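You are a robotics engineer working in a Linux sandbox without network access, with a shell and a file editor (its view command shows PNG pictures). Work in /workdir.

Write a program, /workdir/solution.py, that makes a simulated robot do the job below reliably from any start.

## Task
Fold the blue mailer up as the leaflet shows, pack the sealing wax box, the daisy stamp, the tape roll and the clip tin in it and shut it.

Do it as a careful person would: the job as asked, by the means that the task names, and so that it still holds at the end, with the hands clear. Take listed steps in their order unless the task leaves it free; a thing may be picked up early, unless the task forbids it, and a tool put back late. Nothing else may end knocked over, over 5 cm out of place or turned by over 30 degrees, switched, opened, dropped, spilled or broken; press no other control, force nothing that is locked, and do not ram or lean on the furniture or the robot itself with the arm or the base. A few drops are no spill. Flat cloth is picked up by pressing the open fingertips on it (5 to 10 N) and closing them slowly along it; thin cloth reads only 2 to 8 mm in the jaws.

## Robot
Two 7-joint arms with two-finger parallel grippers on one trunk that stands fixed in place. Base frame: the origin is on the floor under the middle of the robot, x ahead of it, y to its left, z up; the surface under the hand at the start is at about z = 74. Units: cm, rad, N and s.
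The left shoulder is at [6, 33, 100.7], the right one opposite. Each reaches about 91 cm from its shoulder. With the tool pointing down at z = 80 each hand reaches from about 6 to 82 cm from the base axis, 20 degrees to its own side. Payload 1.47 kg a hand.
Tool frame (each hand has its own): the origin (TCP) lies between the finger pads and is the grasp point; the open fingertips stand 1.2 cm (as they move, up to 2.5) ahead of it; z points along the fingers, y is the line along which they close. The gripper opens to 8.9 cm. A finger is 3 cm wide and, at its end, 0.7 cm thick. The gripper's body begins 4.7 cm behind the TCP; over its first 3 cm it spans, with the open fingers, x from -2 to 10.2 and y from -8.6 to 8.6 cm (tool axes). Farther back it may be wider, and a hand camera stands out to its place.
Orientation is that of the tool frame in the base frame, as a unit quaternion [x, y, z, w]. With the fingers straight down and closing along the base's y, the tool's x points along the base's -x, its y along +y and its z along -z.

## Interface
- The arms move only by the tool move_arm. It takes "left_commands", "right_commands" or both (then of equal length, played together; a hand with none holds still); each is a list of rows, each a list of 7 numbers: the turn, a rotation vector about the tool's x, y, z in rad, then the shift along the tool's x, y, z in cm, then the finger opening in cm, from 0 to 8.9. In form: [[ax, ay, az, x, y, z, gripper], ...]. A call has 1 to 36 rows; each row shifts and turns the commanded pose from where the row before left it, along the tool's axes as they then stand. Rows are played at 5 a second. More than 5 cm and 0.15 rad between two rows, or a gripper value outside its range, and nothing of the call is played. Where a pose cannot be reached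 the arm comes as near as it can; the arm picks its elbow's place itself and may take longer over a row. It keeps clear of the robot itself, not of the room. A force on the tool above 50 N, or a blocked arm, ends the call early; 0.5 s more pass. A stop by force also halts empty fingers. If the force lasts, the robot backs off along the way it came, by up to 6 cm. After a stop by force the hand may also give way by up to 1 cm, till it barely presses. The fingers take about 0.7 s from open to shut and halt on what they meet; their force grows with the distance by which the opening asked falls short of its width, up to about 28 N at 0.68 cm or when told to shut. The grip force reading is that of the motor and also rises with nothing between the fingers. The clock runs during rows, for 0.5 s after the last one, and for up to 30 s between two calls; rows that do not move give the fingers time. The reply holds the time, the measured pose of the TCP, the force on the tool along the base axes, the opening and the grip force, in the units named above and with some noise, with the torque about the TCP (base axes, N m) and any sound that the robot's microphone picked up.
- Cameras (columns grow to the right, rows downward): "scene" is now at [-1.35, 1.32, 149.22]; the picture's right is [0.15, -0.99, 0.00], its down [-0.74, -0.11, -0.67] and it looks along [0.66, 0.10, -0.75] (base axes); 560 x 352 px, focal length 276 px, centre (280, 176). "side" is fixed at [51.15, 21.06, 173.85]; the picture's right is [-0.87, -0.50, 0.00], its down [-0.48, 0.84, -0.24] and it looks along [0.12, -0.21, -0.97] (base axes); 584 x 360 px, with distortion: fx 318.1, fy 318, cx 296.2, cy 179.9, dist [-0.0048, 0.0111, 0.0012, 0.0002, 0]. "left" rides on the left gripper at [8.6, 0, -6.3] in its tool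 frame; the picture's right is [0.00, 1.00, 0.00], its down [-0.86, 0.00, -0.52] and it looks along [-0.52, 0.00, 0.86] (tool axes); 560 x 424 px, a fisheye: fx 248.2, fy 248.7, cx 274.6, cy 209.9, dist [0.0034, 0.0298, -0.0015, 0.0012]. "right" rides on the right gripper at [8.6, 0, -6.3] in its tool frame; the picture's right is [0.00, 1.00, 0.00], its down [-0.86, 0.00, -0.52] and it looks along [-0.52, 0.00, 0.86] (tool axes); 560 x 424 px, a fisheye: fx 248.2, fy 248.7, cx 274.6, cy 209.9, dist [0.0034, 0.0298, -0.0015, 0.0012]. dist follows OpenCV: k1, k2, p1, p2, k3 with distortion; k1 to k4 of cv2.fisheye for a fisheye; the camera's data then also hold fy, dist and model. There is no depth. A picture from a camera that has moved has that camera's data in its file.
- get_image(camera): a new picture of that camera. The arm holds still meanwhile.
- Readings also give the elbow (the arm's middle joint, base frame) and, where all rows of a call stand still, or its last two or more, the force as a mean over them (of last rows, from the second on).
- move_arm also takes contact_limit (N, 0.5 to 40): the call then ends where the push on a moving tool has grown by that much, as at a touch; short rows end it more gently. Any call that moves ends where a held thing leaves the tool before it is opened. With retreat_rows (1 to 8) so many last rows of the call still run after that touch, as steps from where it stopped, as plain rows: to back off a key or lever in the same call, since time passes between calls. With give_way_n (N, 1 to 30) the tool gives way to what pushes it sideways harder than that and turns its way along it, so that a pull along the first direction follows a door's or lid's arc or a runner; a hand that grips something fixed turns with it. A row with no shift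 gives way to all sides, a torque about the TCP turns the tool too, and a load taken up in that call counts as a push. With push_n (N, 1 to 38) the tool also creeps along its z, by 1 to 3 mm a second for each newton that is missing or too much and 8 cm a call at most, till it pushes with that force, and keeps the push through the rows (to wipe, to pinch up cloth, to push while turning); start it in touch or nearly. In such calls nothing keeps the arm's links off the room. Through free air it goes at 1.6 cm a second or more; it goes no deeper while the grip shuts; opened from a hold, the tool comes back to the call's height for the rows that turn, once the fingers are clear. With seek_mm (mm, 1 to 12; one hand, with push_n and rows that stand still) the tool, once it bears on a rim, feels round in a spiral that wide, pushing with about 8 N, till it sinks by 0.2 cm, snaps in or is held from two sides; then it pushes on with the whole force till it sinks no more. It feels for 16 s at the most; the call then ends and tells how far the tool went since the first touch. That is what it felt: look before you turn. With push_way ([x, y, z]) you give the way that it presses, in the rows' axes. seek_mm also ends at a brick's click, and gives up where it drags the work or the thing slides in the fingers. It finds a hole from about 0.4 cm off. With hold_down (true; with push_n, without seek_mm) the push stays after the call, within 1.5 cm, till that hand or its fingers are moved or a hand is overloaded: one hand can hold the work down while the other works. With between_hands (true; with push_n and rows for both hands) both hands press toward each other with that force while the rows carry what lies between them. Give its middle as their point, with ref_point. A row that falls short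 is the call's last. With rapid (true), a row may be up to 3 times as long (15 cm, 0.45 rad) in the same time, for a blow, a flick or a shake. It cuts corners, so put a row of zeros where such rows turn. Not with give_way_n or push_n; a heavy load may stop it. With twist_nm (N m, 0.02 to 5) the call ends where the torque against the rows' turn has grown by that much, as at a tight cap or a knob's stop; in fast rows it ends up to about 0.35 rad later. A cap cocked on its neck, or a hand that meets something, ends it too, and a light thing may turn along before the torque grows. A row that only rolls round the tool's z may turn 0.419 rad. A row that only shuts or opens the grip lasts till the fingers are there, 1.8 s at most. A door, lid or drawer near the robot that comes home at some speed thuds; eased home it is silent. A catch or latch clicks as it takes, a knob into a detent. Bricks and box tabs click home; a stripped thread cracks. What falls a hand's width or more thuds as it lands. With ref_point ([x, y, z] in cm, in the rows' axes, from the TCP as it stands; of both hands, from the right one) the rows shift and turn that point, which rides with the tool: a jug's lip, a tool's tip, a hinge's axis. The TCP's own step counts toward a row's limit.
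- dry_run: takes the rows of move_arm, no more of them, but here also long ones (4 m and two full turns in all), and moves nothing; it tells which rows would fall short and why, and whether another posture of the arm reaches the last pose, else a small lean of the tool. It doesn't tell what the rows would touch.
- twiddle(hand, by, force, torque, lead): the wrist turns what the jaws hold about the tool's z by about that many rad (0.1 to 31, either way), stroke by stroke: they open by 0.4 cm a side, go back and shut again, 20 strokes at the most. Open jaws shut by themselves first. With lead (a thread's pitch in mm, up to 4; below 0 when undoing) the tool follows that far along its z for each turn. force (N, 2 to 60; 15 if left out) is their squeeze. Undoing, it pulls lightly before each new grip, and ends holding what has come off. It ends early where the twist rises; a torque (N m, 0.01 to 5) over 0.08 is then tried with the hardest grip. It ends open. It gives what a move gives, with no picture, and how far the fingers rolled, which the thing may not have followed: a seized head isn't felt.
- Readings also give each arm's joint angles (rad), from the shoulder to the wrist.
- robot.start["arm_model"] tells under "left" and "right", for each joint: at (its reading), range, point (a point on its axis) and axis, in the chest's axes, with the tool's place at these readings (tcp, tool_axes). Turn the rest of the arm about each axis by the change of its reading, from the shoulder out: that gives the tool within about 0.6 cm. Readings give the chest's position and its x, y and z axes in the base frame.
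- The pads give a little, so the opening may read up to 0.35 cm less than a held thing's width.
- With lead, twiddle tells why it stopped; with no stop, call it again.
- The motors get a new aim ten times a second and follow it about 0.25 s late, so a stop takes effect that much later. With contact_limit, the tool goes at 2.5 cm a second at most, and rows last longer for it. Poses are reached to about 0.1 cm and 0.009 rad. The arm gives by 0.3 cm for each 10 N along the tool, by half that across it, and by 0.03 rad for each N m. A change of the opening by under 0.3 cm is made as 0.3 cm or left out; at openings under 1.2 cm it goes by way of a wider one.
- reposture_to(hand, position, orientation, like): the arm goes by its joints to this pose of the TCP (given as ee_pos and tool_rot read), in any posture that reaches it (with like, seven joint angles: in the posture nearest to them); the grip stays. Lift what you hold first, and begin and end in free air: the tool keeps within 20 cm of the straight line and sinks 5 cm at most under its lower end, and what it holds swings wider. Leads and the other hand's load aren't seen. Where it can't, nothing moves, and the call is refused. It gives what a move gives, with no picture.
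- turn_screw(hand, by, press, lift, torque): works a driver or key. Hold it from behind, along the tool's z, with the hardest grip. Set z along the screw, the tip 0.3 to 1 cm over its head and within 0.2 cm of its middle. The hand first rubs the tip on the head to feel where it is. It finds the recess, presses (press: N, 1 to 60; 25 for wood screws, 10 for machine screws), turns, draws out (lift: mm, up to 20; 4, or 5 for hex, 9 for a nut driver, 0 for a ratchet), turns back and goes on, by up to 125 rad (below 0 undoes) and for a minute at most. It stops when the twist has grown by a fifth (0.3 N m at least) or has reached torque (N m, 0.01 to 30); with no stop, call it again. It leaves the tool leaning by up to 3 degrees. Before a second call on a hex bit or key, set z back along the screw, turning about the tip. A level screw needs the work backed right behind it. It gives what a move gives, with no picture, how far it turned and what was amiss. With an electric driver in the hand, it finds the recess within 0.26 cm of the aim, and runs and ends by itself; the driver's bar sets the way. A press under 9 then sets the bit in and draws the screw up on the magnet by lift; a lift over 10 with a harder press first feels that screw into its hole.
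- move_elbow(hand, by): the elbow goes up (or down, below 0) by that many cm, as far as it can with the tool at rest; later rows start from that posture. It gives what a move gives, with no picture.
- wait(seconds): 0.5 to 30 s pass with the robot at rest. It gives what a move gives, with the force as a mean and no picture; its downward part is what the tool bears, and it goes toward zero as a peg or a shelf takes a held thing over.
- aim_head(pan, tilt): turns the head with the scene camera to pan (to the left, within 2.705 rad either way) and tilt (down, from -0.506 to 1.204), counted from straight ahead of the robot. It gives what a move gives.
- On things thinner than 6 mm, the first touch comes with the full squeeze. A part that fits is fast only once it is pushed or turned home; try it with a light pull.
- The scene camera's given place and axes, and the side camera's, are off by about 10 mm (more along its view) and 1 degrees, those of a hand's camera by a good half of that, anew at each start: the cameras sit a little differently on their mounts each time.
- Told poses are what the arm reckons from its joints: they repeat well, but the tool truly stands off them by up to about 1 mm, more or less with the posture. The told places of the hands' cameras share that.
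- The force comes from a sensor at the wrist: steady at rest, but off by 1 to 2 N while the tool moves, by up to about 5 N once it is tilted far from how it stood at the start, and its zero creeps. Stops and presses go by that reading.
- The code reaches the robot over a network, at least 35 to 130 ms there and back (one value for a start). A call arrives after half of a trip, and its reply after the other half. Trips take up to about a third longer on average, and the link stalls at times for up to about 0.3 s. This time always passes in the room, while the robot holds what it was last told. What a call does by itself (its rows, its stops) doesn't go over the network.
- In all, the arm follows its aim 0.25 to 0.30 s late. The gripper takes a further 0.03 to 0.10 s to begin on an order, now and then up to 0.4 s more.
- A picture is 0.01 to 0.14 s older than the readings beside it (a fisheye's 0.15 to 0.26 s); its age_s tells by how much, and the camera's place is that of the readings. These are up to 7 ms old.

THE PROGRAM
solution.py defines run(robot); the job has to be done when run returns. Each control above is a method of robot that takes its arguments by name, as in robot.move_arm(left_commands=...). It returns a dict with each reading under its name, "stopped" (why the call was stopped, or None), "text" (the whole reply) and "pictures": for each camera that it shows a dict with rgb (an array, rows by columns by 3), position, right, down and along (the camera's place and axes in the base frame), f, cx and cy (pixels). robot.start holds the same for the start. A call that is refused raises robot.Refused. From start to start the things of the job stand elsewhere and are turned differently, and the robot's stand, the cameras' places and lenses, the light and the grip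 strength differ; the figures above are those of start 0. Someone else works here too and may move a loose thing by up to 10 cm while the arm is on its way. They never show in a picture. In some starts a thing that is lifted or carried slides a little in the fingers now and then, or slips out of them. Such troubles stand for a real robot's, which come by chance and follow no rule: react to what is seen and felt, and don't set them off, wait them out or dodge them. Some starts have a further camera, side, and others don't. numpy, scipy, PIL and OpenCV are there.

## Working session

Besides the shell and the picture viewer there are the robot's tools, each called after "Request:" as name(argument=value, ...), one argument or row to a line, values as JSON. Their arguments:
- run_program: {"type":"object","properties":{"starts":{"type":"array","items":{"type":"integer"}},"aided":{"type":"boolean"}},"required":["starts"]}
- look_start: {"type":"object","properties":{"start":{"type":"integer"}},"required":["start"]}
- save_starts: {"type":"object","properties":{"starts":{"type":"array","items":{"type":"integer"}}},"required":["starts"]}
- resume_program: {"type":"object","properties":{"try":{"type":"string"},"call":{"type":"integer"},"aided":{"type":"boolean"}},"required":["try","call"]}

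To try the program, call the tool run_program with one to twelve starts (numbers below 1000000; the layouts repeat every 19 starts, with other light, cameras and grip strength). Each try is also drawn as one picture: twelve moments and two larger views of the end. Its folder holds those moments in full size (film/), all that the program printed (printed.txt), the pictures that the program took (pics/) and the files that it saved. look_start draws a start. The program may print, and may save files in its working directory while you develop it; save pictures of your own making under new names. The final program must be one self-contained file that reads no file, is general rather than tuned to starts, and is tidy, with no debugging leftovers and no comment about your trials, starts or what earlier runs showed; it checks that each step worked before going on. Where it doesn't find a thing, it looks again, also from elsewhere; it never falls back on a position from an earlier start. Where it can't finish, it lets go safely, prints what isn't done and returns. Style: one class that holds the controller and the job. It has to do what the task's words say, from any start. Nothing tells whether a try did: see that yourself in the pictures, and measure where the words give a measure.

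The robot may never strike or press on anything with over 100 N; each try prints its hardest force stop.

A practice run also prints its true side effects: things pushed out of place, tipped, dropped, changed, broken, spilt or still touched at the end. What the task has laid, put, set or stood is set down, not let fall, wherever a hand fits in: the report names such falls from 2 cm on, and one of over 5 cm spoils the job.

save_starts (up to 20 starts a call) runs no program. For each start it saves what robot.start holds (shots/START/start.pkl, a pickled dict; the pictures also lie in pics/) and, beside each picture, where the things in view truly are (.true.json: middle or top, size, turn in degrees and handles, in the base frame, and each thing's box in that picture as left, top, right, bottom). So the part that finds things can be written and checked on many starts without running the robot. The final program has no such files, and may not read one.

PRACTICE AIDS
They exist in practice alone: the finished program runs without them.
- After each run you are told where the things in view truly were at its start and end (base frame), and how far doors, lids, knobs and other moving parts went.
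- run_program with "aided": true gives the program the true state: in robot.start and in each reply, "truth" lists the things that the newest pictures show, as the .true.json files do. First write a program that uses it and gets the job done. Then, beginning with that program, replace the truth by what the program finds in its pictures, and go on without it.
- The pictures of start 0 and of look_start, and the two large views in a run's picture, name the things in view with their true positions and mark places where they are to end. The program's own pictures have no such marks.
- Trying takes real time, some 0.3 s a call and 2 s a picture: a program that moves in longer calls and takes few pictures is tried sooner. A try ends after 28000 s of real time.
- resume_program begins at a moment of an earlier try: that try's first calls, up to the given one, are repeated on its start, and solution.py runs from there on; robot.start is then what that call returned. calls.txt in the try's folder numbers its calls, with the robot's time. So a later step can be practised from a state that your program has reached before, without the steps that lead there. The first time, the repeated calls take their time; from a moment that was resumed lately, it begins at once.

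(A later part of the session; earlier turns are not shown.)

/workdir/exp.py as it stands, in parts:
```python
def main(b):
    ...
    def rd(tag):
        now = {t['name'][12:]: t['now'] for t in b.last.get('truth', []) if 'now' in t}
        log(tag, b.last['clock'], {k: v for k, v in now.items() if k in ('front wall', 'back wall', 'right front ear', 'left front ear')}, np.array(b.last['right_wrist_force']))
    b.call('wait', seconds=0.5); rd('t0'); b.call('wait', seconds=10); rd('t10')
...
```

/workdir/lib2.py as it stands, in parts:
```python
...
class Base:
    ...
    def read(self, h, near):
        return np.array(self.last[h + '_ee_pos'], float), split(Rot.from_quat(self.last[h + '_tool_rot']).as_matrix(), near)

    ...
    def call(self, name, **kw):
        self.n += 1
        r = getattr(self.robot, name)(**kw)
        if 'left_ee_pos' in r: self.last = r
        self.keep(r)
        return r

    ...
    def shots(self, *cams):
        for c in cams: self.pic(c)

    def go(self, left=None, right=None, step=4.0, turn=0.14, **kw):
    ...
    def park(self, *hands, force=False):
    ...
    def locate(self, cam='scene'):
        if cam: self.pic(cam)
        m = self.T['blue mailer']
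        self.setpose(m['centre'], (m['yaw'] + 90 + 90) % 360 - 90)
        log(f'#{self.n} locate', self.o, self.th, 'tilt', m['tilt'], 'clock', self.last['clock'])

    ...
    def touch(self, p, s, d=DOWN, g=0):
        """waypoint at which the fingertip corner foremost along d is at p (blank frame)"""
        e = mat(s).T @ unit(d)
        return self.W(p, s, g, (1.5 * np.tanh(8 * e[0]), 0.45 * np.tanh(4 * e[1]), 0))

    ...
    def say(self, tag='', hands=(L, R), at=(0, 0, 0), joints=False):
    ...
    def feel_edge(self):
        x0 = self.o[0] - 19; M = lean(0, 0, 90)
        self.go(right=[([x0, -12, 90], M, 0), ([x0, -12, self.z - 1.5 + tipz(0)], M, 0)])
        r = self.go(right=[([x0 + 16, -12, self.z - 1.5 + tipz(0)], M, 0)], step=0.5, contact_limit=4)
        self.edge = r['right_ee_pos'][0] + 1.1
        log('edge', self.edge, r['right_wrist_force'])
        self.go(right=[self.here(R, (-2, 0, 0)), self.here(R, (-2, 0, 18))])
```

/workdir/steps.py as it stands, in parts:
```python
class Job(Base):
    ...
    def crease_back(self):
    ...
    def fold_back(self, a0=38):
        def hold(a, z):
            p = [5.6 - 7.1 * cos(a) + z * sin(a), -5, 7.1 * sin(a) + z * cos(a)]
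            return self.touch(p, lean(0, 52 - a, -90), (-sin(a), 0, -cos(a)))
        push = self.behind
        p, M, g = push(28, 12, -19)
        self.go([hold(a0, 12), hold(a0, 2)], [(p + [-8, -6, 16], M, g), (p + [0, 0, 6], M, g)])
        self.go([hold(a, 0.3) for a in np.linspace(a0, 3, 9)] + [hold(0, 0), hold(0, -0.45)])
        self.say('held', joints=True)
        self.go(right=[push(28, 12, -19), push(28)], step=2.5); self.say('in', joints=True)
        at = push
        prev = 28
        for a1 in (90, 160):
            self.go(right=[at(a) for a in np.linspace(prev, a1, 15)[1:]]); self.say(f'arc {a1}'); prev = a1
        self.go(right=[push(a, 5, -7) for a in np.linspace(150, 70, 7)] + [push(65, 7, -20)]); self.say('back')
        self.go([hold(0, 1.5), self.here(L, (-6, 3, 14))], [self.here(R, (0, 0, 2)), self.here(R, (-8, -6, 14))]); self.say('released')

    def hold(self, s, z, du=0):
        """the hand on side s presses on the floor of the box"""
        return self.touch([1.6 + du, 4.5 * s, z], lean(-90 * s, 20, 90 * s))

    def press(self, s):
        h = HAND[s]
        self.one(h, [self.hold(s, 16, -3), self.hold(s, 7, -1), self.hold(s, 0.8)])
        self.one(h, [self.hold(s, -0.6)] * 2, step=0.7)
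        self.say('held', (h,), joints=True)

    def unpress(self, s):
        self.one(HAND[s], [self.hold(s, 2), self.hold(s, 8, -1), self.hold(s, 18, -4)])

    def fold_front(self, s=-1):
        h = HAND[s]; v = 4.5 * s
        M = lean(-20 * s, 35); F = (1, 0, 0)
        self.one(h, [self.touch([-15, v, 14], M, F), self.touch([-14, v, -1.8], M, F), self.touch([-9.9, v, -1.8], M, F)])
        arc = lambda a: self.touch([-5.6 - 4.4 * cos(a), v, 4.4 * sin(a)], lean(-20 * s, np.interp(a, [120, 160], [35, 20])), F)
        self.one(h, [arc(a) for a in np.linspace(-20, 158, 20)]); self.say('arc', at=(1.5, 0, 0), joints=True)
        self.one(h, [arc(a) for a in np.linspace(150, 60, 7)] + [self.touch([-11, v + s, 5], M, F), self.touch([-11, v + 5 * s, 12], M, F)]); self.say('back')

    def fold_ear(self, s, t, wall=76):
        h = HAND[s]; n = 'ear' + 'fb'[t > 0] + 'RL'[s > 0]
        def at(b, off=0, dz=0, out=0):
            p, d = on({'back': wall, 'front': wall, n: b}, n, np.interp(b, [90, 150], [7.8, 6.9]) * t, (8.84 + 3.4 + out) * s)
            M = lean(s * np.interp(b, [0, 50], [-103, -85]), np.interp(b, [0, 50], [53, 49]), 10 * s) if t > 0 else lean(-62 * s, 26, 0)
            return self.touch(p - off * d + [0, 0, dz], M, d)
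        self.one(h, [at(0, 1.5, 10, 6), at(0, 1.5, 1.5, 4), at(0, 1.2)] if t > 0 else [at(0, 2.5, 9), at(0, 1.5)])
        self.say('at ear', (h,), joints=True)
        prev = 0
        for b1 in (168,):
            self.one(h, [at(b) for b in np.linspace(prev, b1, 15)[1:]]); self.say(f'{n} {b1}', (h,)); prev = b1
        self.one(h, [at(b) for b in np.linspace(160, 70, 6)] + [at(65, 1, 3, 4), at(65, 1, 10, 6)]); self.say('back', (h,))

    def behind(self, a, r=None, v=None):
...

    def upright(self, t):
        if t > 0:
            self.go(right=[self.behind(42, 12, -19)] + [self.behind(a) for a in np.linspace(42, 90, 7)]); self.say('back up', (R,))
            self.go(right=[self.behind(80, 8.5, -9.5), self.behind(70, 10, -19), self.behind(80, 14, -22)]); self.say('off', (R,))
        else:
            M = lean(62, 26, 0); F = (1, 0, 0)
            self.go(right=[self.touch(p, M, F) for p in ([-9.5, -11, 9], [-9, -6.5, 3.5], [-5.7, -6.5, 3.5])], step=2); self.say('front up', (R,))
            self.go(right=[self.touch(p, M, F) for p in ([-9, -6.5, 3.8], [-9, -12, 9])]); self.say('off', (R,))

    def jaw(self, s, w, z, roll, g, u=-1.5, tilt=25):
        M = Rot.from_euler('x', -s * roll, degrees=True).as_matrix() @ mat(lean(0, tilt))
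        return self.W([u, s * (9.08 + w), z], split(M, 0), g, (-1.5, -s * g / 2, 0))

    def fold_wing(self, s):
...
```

```bash
cd /workdir && ./lg | sed "s/'//g; s/ wall//g; s/ front ear//g"
```

```text
== /workdir/runs/023_start4
#1 locate [51.7 23.6 74. ] 6.0 tilt 0 clock 90.8
t0 91.9 {back: 66.9, front: 74.3, left: -5.6, right: -5.6} [-0.9 -1.1 -0.6]
t10 102.4 {back: 66.9, front: 74.3, left: -5.5, right: -5.6} [-1.  -1.1 -0.6]
near 104.0 {back: 66.9, front: 74.3, right: -5.6, left: -5.5} [-1.4 -1.1 -0.8]
top 95 106.2 {front: 97.1, back: 66.9, right: -5.5, left: -5.5} [-2.3 -1.3 -0.5]
  free 108.3 {back: 66.9, front: 74.3, right: -5.5, left: -5.5} [-1.3 -1.5 -0.4]
top 95 110.5 {front: 97.2, back: 66.9, right: -5.5, left: -5.5} [-1.9 -1.5 -0.2]
held 116.0 {front: 96.9, back: 66.9, right: -5.5, left: -5.5} [-2.  -1.7 -0.7]
  free 118.2 {back: 66.9, front: 74.3, right: -5.5, left: -5.5} [-0.7 -1.  -0.8]
top 135 120.4 {front: 136.6, back: 66.9, right: -5.5, left: -5.5} [-2.4 -2.   0.2]
  free 122.6 {back: 66.9, front: 75.0, right: -5.5, left: -5.5} [-0.8 -1.3 -0.6]
top 135 124.7 {front: 137.5, back: 66.9, right: -5.5, left: -5.5} [-2.2 -2.1  0.3]
held 130.3 {front: 137.2, back: 66.9, right: -5.5, left: -5.5} [-1.7 -1.3  0.8]
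  free 132.4 {back: 66.9, front: 77.2, right: -5.5, left: -5.5} [-1.1 -1.3 -0.6]
top 156 134.6 {front: 148.3, back: 66.6, right: -20.3, left: -20.3} [-6.2 -4.6  8.8]
  free 136.8 {back: 66.6, front: 80.8, right: -8.9, left: -8.9} [-1.  -1.1 -0.6]
top 156 139.0 {front: 148.2, back: 66.4, right: -21.1, left: -21.1} [-5.9 -4.   7.2]
held 145.5 {front: 150.1, right: -27.7, back: 66.4, left: -27.7} [-3.6 -2.7  5.3]
  free 147.7 {back: 66.4, front: 89.0, right: -12.6, left: -12.6} [-1.4 -1.5 -0.1]
t10 158.2 {back: 66.4, front: 89.0, right: -12.6, left: -12.6} [-1.2 -1.3 -0.3]
in 161.0 {right: -12.6, back: 66.4, front: 89.0, left: -12.6} [-0.9 -0.5 -0.4]
out -7.2 162.6 {right: -15.7, back: 66.4, front: 63.6, left: -12.6} [-1.  -0.9 -0.4]
  free 163.9 {right: -13.3, back: 66.4, front: 71.3, left: -12.6} [-0.9 -0.4 -0.5]
out -8.0 165.3 {right: -18.2, back: 66.4, front: 56.2, left: -12.6} [-0.4 -0.4 -0.2]
  free 166.7 {right: -13.2, back: 66.4, front: 71.3, left: -12.6} [-1.3 -0.8 -0.5]
t10 177.2 {right: -13.2, back: 66.4, front: 71.3, left: -12.6} [-1.3 -0.7 -0.4]
```

```bash
cd /workdir
python3 - <<'E'
s=open('steps.py').read()
s=s.replace("for a1 in (90, 160):\n            self.go(right=[at(a) for a in np.linspace(prev, a1, 15)[1:]]); self.say(f'arc {a1}'); prev = a1\n","for a1 in (90, 161):\n            self.go(right=[at(a) for a in np.linspace(prev, a1, 15)[1:]]); self.say(f'arc {a1}'); prev = a1\n        self.call('wait', seconds=6); self.say('held')\n")
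s=s.replace("self.say('arc', at=(1.5, 0, 0), joints=True)\n","self.say('arc', at=(1.5, 0, 0), joints=True)\n        self.call('wait', seconds=6); self.say('held')\n")
s=s.replace("for b1 in (168,):","for b1 in (160,):").replace("self.say(f'{n} {b1}', (h,)); prev = b1\n","self.say(f'{n} {b1}', (h,)); prev = b1\n        self.call('wait', seconds=3)\n").replace("np.linspace(160, 70, 6)","np.linspace(150, 70, 6)")
s=s.replace("wall=76","wall=85")
s=s.replace("return self.touch([1.6 + du, 4.5 * s, z]","return self.touch([self.hu + du, 4.5 * s, z]").replace("def press(self, s):\n","def press(self, s, u=0):\n        self.hu = u\n")
s=s.replace("np.linspace(150, 60, 7)] + [self.touch([-11","np.linspace(150, 70, 7)] + [self.touch([-11")
s=s[:s.index("    def upright(")]+s[s.index("    def jaw("):]
open('steps.py','w').write(s)
E
cat > exp.py <<'E'

def main(b):
    b.locate(None); b.park(L, R, force=True); b.feel_edge()
    def place(dx, th):
        for i in range(3):
            if abs(b.o[0] - b.edge - dx) < 0.7 and abs(b.th - th) < 2.5 and abs(b.o[1] - 24) < 1: break
            b.place(b.edge + dx, 24, th); b.locate()
    place(3.5, -3)
    b.crease_back(); b.park(L, R); b.fold_back(); b.park(L, R); b.locate()
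    b.press(1, 1.0); b.fold_front(-1); b.unpress(1); b.locate()
    place(3.2, -3)
    b.press(1); b.locate()
    b.fold_ear(-1, 1); b.locate(); b.fold_ear(-1, -1); b.locate()
    b.fold_wing(-1); b.shots('side'); b.say()
E
./mk
```

```text
(no output)
```

Request:
run_program(
  starts=[12],
  aided=true,
)

```text
start 12: the program ran to its end; ended at 178 s after 73 calls; force stops 0; side effects: mailer is still touched; picture: runs/024_start12/film.png
truly, at the start (base frame, cm): blue mailer middle [59.0, 17.5, 74.1], turned -72.0 degrees; sealing wax box middle [56.3, -18.9, 75.4], turned 168.0 degrees; blue mailer inside top [59.4, 17.7, 74.2], turned -72.0 degrees; daisy stamp middle [67.8, -12.3, 75.5], turned 75.0 degrees; tape roll middle [66.7, -20.3, 75.4], turned 82.0 degrees; clip tin middle [56.9, -10.9, 75.4], turned 97.0 degrees; gift tray middle [61.3, -15.5, 74.6], turned 82.0 degrees; blue mailer front wall middle [51.0, 14.9, 74.1], turned to 0.0 degrees (shut 90.0, open 0.0); blue mailer left front ear middle [47.6, 25.7, 74.1], turned to -0.0 degrees (shut 90.0, open 0.0); blue mailer right front ear middle [54.6, 4.2, 74.1], turned to -0.0 degrees (shut 90.0, open 0.0); blue mailer left outer wall middle [55.3, 28.9, 74.1], turned to -0.0 degrees (shut 90.0, open 0.0); blue mailer right inner wall middle [64.6, 0.4, 74.1], turned to 0.0 degrees (shut 90.0, open 0.0); blue mailer left wall top middle [54.3, 31.8, 74.1], turned to 0.0 degrees (shut 90.0, open 0.0); blue mailer right wall top middle [63.7, 3.3, 74.1], turned to 0.0 degrees (shut 90.0, open 0.0); blue mailer right outer wall middle [62.7, 6.2, 74.1], turned to -0.0 degrees (shut 90.0, open 0.0); blue mailer left inner wall middle [53.4, 34.7, 74.1], turned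 to 0.0 degrees (shut 90.0, open 0.0)
truly, at the end (base frame, cm): blue mailer middle [53.1, 24.4, 74.1], turned -80.0 degrees; sealing wax box middle [56.3, -18.9, 75.4], turned 168.0 degrees; blue mailer inside top [53.5, 24.5, 74.2], turned -80.0 degrees; daisy stamp middle [67.8, -12.3, 75.5], turned 75.0 degrees; tape roll middle [66.7, -20.3, 75.4], turned 82.0 degrees; clip tin middle [56.9, -10.9, 75.4], turned 97.0 degrees; blue mailer front wall middle [47.1, 23.3, 76.9], turned to 79.2 degrees (shut 90.0, open 0.0); blue mailer back wall middle [59.2, 25.5, 76.9], turned to 78.8 degrees (shut 90.0, open 0.0); blue mailer left outer wall middle [51.0, 36.2, 74.1], turned to 0.0 degrees (shut 90.0, open 0.0); blue mailer left front ear middle [44.7, 34.3, 76.7], turned to -10.3 degrees (shut 90.0, open 0.0); blue mailer left back ear middle [57.8, 36.7, 76.6], turned to -15.7 degrees (shut 90.0, open 0.0); blue mailer right inner wall middle [54.9, 14.4, 80.5], turned to 66.0 degrees (shut 90.0, open 0.0); blue mailer left wall top middle [50.4, 39.2, 74.1], turned to 0.2 degrees (shut 90.0, open 0.0); blue mailer right front ear middle [51.0, 15.0, 77.2], turned to 89.2 degrees (shut 90.0, open 0.0); blue mailer lid middle [61.7, 26.0, 84.8], turned to -10.5 degrees (shut 90.0, open 0.0); blue mailer right wall top middle [55.3, 12.0, 78.9], turned to 30.6 degrees (shut 90.0, open 0.0)
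truly, parts that move: blue mailer front wall turns from 90 (shut) to 0 (open) degrees: 0 at the start, 0 to 148.3 on the way, 79.2 at the end; blue mailer left front ear turns from 90 (shut) to 0 (open) degrees: -0 at the start, -25.5 to -0 on the way, -10.3 at the end; blue mailer right front ear turns from 90 (shut) to 0 (open) degrees: -0 at the start, -25.5 to 163 on the way, 89.2 at the end; blue mailer left outer wall turns from 90 (shut) to 0 (open) degrees: -0 at the start, -0 to 0.5 on the way, 0 at the end; blue mailer right inner wall turns from 90 (shut) to 0 (open) degrees: 0 at the start, 0 to 119 on the way, 66 at the end; blue mailer left wall top turns from 90 (shut) to 0 (open) degrees: 0 at the start, 0 to 0.2 on the way, 0.2 at the end; blue mailer right wall top turns from 90 (shut) to 0 (open) degrees: 0 at the start, 0 to 54.8 on the way, 30.6 at the end; blue mailer right outer wall turns from 90 (shut) to 0 (open) degrees: -0 at the start, -0 to 95.9 on the way, 89.5 at the end
```

```bash
cd /workdir && ./lg | grep -v "^  ->"
```

```text
== /workdir/runs/024_start12
#0 locate [59.  17.5 74. ] 18.0 tilt 0 clock 0.0
reposture left [1.07, -0.426, -0.398, 2.105, -0.162, 1.435, -2.417]
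reposture right [1.426, -0.471, -0.848, 2.101, -0.354, 1.379, -2.435]
#4 !! stopped in row 16 (right hand): the force on the tool changed by as much as was asked; the commanded pose now lies on the row's line, as far along as the tool got
#4 resync right 9.32 0.007 [0.67, 0.372, -0.187, 2.286, 0.141, 0.499, -1.203]
edge 47.78 [-0.8, -0.1, 0.3]
#7 pressed: L [-0.2 12.7 0.5] F[-2.9 1.2 9.3] R [0.6 -12.9 1.0] F[-2.0 0.6 4.0] | [0.1 -0.0 0.1] y0 t0  
#8 dragged: L [0.7 12.5 0.5] F[1.1 -2.3 7.9] R [0.4 -12.8 1.0] F[1.7 -0.6 5.8] | [1.5 -0.5 0.1] y5 t0  
#10 locate [50.8 24.7 74. ] -3.0 tilt 0 clock 26.3
#12 held: L [8.1 3.0 0.7] F[-1.7 0.4 12.0] g0.0 J[0.2 0.8 -0.2 1.5 0.1 1.2 -0.0] R [-11.1 -3.6 -2.6] F[-1.2 0.6 -0.1] g0.0 J[1.9 1.0 -0.7 1.9 0.6 0.1 0.5] | [0.3 0.0 0.1] y1 t0  
#13 arc: L [8.2 3.0 0.7] F[-0.0 0.5 11.9] g0.0 J[0.2 0.8 -0.2 1.5 0.1 1.2 -0.0] R [5.9 -3.5 13.8] F[-2.2 -0.2 0.1] g0.0 J[1.7 0.9 -0.9 1.8 0.5 -0.1 0.4] | [6.2 0.0 5.7] y2 t91 back 92, front 6 
#14 back: L [8.2 3.0 0.7] F[-0.8 0.8 11.7] R [-17.4 -13.6 13.1] F[-0.3 0.7 0.0] | [1.6 -0.1 3.5] y2 t38 back 38, front 1 
#15 released: L [10.8 2.9 22.5] F[0.5 -0.1 0.7] R [-17.3 -13.6 13.1] F[-0.4 0.4 -0.1] | [1.6 -0.1 3.5] y2 t38  
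reposture right [2.512, 0.171, -2.021, 1.908, 0.159, 1.302, -0.079]
#19 held: L [-1.2 -5.2 0.8] F[-3.8 -1.3 16.2] g0.0 J[1.5 1.1 -1.0 2.8 -0.1 -1.0 -0.4] R [17.6 -19.2 11.3] F[-1.5 1.6 0.5] g0.0 J[0.3 0.8 -0.1 1.5 1.6 1.1 -0.7] | [0.4 -0.2 0.1] y1 t0 back 35 
#20 in: L [-1.2 -5.2 0.8] F[-4.0 -1.3 16.7] g0.0 J[1.5 1.1 -1.0 2.8 -0.1 -1.0 -0.4] R [17.5 -10.6 5.1] F[-1.5 1.6 0.4] g0.0 J[0.4 1.1 -0.0 1.3 1.6 1.0 -0.7] | [0.5 -0.2 0.1] y2 t0 back 36 
#21 arc 90: L [-1.2 -5.1 0.8] F[-5.5 -0.7 17.0] R [6.9 -7.1 6.5] F[-0.1 1.5 1.3] | [0.4 -0.1 0.6] y2 t9 Rlid wing 1, back 89 
#22 arc 161: L [-1.2 -5.1 0.8] F[-5.3 -0.3 16.2] R [3.4 -5.5 2.8] F[11.0 -3.7 9.9] | [0.4 -0.1 0.1] y1 t0 Rback ear -22, lid -22, back 149 
#23 held: L [-1.2 -5.1 0.8] F[-5.4 0.0 16.5] R [3.1 -5.3 2.7] F[9.2 -2.7 9.1] | [0.4 -0.1 0.1] y1 t0 Rback ear -28, lid -26, back 152 
#24 back: L [-1.2 -5.1 0.8] F[-4.9 -0.2 16.9] R [9.9 -20.0 6.0] F[-1.6 1.6 0.5] | [0.4 -0.1 0.1] y1 t0 back 86, Rback ear -12, lid -11 
#25 released: L [-7.4 -2.3 13.8] F[-0.2 0.5 -1.6] R [2.3 -26.4 19.9] F[-1.5 1.5 0.6] | [0.4 -0.1 0.1] y1 t0  
reposture left [1.019, 0.738, -1.777, 1.766, -2.423, -1.562, 2.304]
#28 locate [51.2 24.6 74. ] -2.0 tilt 0 clock 84.7
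#30 held: L [1.1 3.2 0.7] F[-4.3 0.4 14.5] g0.0 J[-0.1 0.4 0.1 2.2 0.5 0.6 1.1] | [0.1 0.0 0.1] y0 t0 back 85, Lback ear -16 
#32 arc: L [1.4 4.6 0.2] F[0.2 0.9 12.2] g0.0 J[-0.1 0.4 0.1 2.2 0.5 0.6 1.1] R [-1.9 -4.2 2.2] F[-5.0 -3.5 8.4] g0.0 J[0.7 0.8 0.3 1.6 -0.8 0.6 1.2] | [0.7 -0.1 0.1] y3 t0 front 145, back 83, Rfront ear -11, Lfront ear -11 
#33 held: L [1.4 3.2 0.7] F[0.4 0.4 11.9] R [-3.1 -4.6 1.5] F[-2.8 -1.6 6.1] | [0.7 0.0 0.1] y3 t0 front 148, Rfront ear -26, Lfront ear -26 
#34 back: L [1.4 3.2 0.7] F[-0.0 0.7 12.2] R [-12.5 -9.6 11.2] F[-0.1 0.8 0.2] | [0.7 0.0 0.1] y3 t0 front 87, Lfront ear -10, Rfront ear -10 
#36 locate [51.8 24.5 74. ] 1.0 tilt 0 clock 110.2
#38 pressed: L [0.2 12.7 0.5] F[-3.0 -0.1 9.4] R [0.1 -12.7 1.0] F[-2.8 -0.8 7.8] | [0.1 0.1 0.1] y0 t0  
#39 dragged: L [0.3 12.9 0.5] F[-2.4 3.1 8.7] R [0.3 -12.7 1.1] F[1.0 2.0 5.2] | [0.4 0.2 0.1] y1 t0  
#41 locate [51.1 24.  74. ] -3.0 tilt 0 clock 120.0
#43 held: L [0.1 3.1 0.7] F[-5.4 0.5 17.2] g0.0 J[-0.1 0.3 0.1 2.3 0.5 0.6 1.1] | [0.1 0.0 0.1] y0 t0 back 82 
#44 locate [51.2 24.  74. ] -3.0 tilt 0 clock 127.5
#45 at ear: R [8.4 -12.1 1.9] F[-1.1 1.1 0.3] g0.0 J[-0.2 1.2 0.9 1.5 0.2 0.5 0.3] | [0.0 0.0 0.1] y0 t0 Rback ear -10 
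#46 earbR 160: R [2.8 -5.7 1.3] F[-1.6 1.0 0.5] | [0.1 0.1 0.1] y0 t0 Rback ear 153, back 79 
#48 back: R [-1.0 -14.4 12.6] F[-0.9 1.2 0.2] | [0.1 0.1 0.1] y0 t0 Rback ear 87 
#49 locate [51.3 24.1 74. ] -3.0 tilt 0 clock 141.7
#50 at ear: R [-9.0 -12.2 1.9] F[-0.4 0.7 0.3] g0.0 J[0.6 0.5 0.2 2.2 -0.2 -0.0 1.1] | [0.0 0.0 0.1] y0 t0  
#51 earfR 160: R [-3.1 -6.1 1.7] F[-0.1 0.3 0.3] | [0.1 0.0 0.1] y1 t0 Rfront ear 162, front 82 
#53 back: R [0.7 -14.1 12.6] F[-0.7 0.9 0.1] | [0.1 0.0 0.1] y1 t0 front 79, Rfront ear 93 
#54 locate [51.4 24.1 74. ] -2.0 tilt 0 clock 153.7
#55 under: R [-5.7 -13.2 -3.0] F[-0.1 -0.3 -0.5] g0.0 J[0.8 0.7 0.2 1.9 -1.3 0.6 2.1] | [0.0 0.0 0.1] y0 t0  
#56 wing 45: R [-5.7 -12.6 2.0] F[-1.7 -0.5 -1.9] | [0.4 0.0 0.1] y2 t0 Router 50 
#57 wing 88: R [-5.7 -10.4 3.2] F[-0.8 -3.4 1.3] | [0.4 0.0 0.1] y2 t0 Router 85 
#59 K0: R [-4.9 -9.9 8.8] F[-0.2 -0.3 -0.4] | [0.3 0.0 0.1] y2 t0 front 85, Rinner 2, Rwall top 3, Router 88 
   gap 0.0 22.5
#60 K1: R [-1.9 -9.4 9.3] F[-3.0 -0.5 0.8] | [1.7 0.3 0.1] y12 t0 Rinner 6, Rwall top 7, Rfront ear 95, Router 91 
   gap 0.0 22.5
#61 K2: R [-0.3 -9.2 8.0] F[-0.7 -0.0 0.2] | [1.8 0.4 0.1] y13 t0 Rinner 10, Rwall top 32, Rfront ear 105, Rback ear 96 
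   gap 4.51 0.0
#62 K3: R [-0.2 -7.8 6.6] F[-0.6 -0.3 2.7] | [1.8 0.4 0.1] y13 t0 Rfront ear 124, Rwall top 50, Rinner 12, front 81, Router 96, Rback ear 118 
   gap 4.56 0.8
#64 K4: R [-0.1 -7.3 5.5] F[0.7 -0.7 3.1] | [1.8 0.4 0.1] y13 t0 Rfront ear 116, Rwall top 55, Rinner 39, front 80, back 78, Rback ear 112 
   gap 4.56 1.0
#65 K5: R [0.2 -7.3 4.9] F[0.2 -7.7 14.3] | [1.8 0.4 0.1] y13 t0 Rfront ear 104, Rwall top 20, Rinner 94, Router 93, front 78, Rback ear 103 
   gap 4.51 7.4
#67 K6: R [0.3 -8.1 4.2] F[1.1 -7.0 14.3] | [1.8 0.5 0.1] y13 t0 Rfront ear 92, Rinner 118, Router 91, back 77, Rback ear 92 
   gap 3.04 3.9
#68 K7: R [0.2 -8.6 3.3] F[1.2 -5.9 11.7] | [1.8 0.5 0.1] y13 t0 Rfront ear 90, Rwall top 35, Rinner 119, Rback ear 90 
   gap 2.28 25.2
#69 K8: R [0.1 -8.7 3.4] F[3.1 -0.1 9.6] | [1.7 0.4 0.1] y12 t0 Rwall top 40, Rinner 118, Router 90, back 78 
   gap 1.99 24.2
#70 opened: R [-0.4 -8.5 2.9] F[-1.2 2.3 3.7] | [1.7 0.4 0.1] y12 t0 Rinner 112, front 79 
#71 left: R [-2.7 -8.7 12.7] F[-0.0 0.1 -0.2] | [1.7 0.4 0.1] y12 t0 Rinner 66, Rwall top 31 
#73 : L [0.2 3.1 0.7] F[1.5 1.3 13.1] R [-2.7 -8.7 12.7] F[-0.0 0.1 -0.2] | [1.7 0.4 0.1] y12 t0  
```

```bash
cd /workdir && ls && cat mk && cat lg
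```

```text
__pycache__
cam.py
exp.py
kin.py
lg
lib0.py
lib1.py
lib2.py
mk
model.py
mont.py
pics
runs
shots
solution.py
start0
steps.py
tail.py
tmp
cd /workdir; cat lib2.py steps.py exp.py tail.py > solution.py; python3 -m py_compile solution.py
#!/bin/bash
d=$(ls -d /workdir/runs/* | sort | tail -${1:-1}); for x in $d; do echo == $x; cat $x/log.txt; done
```

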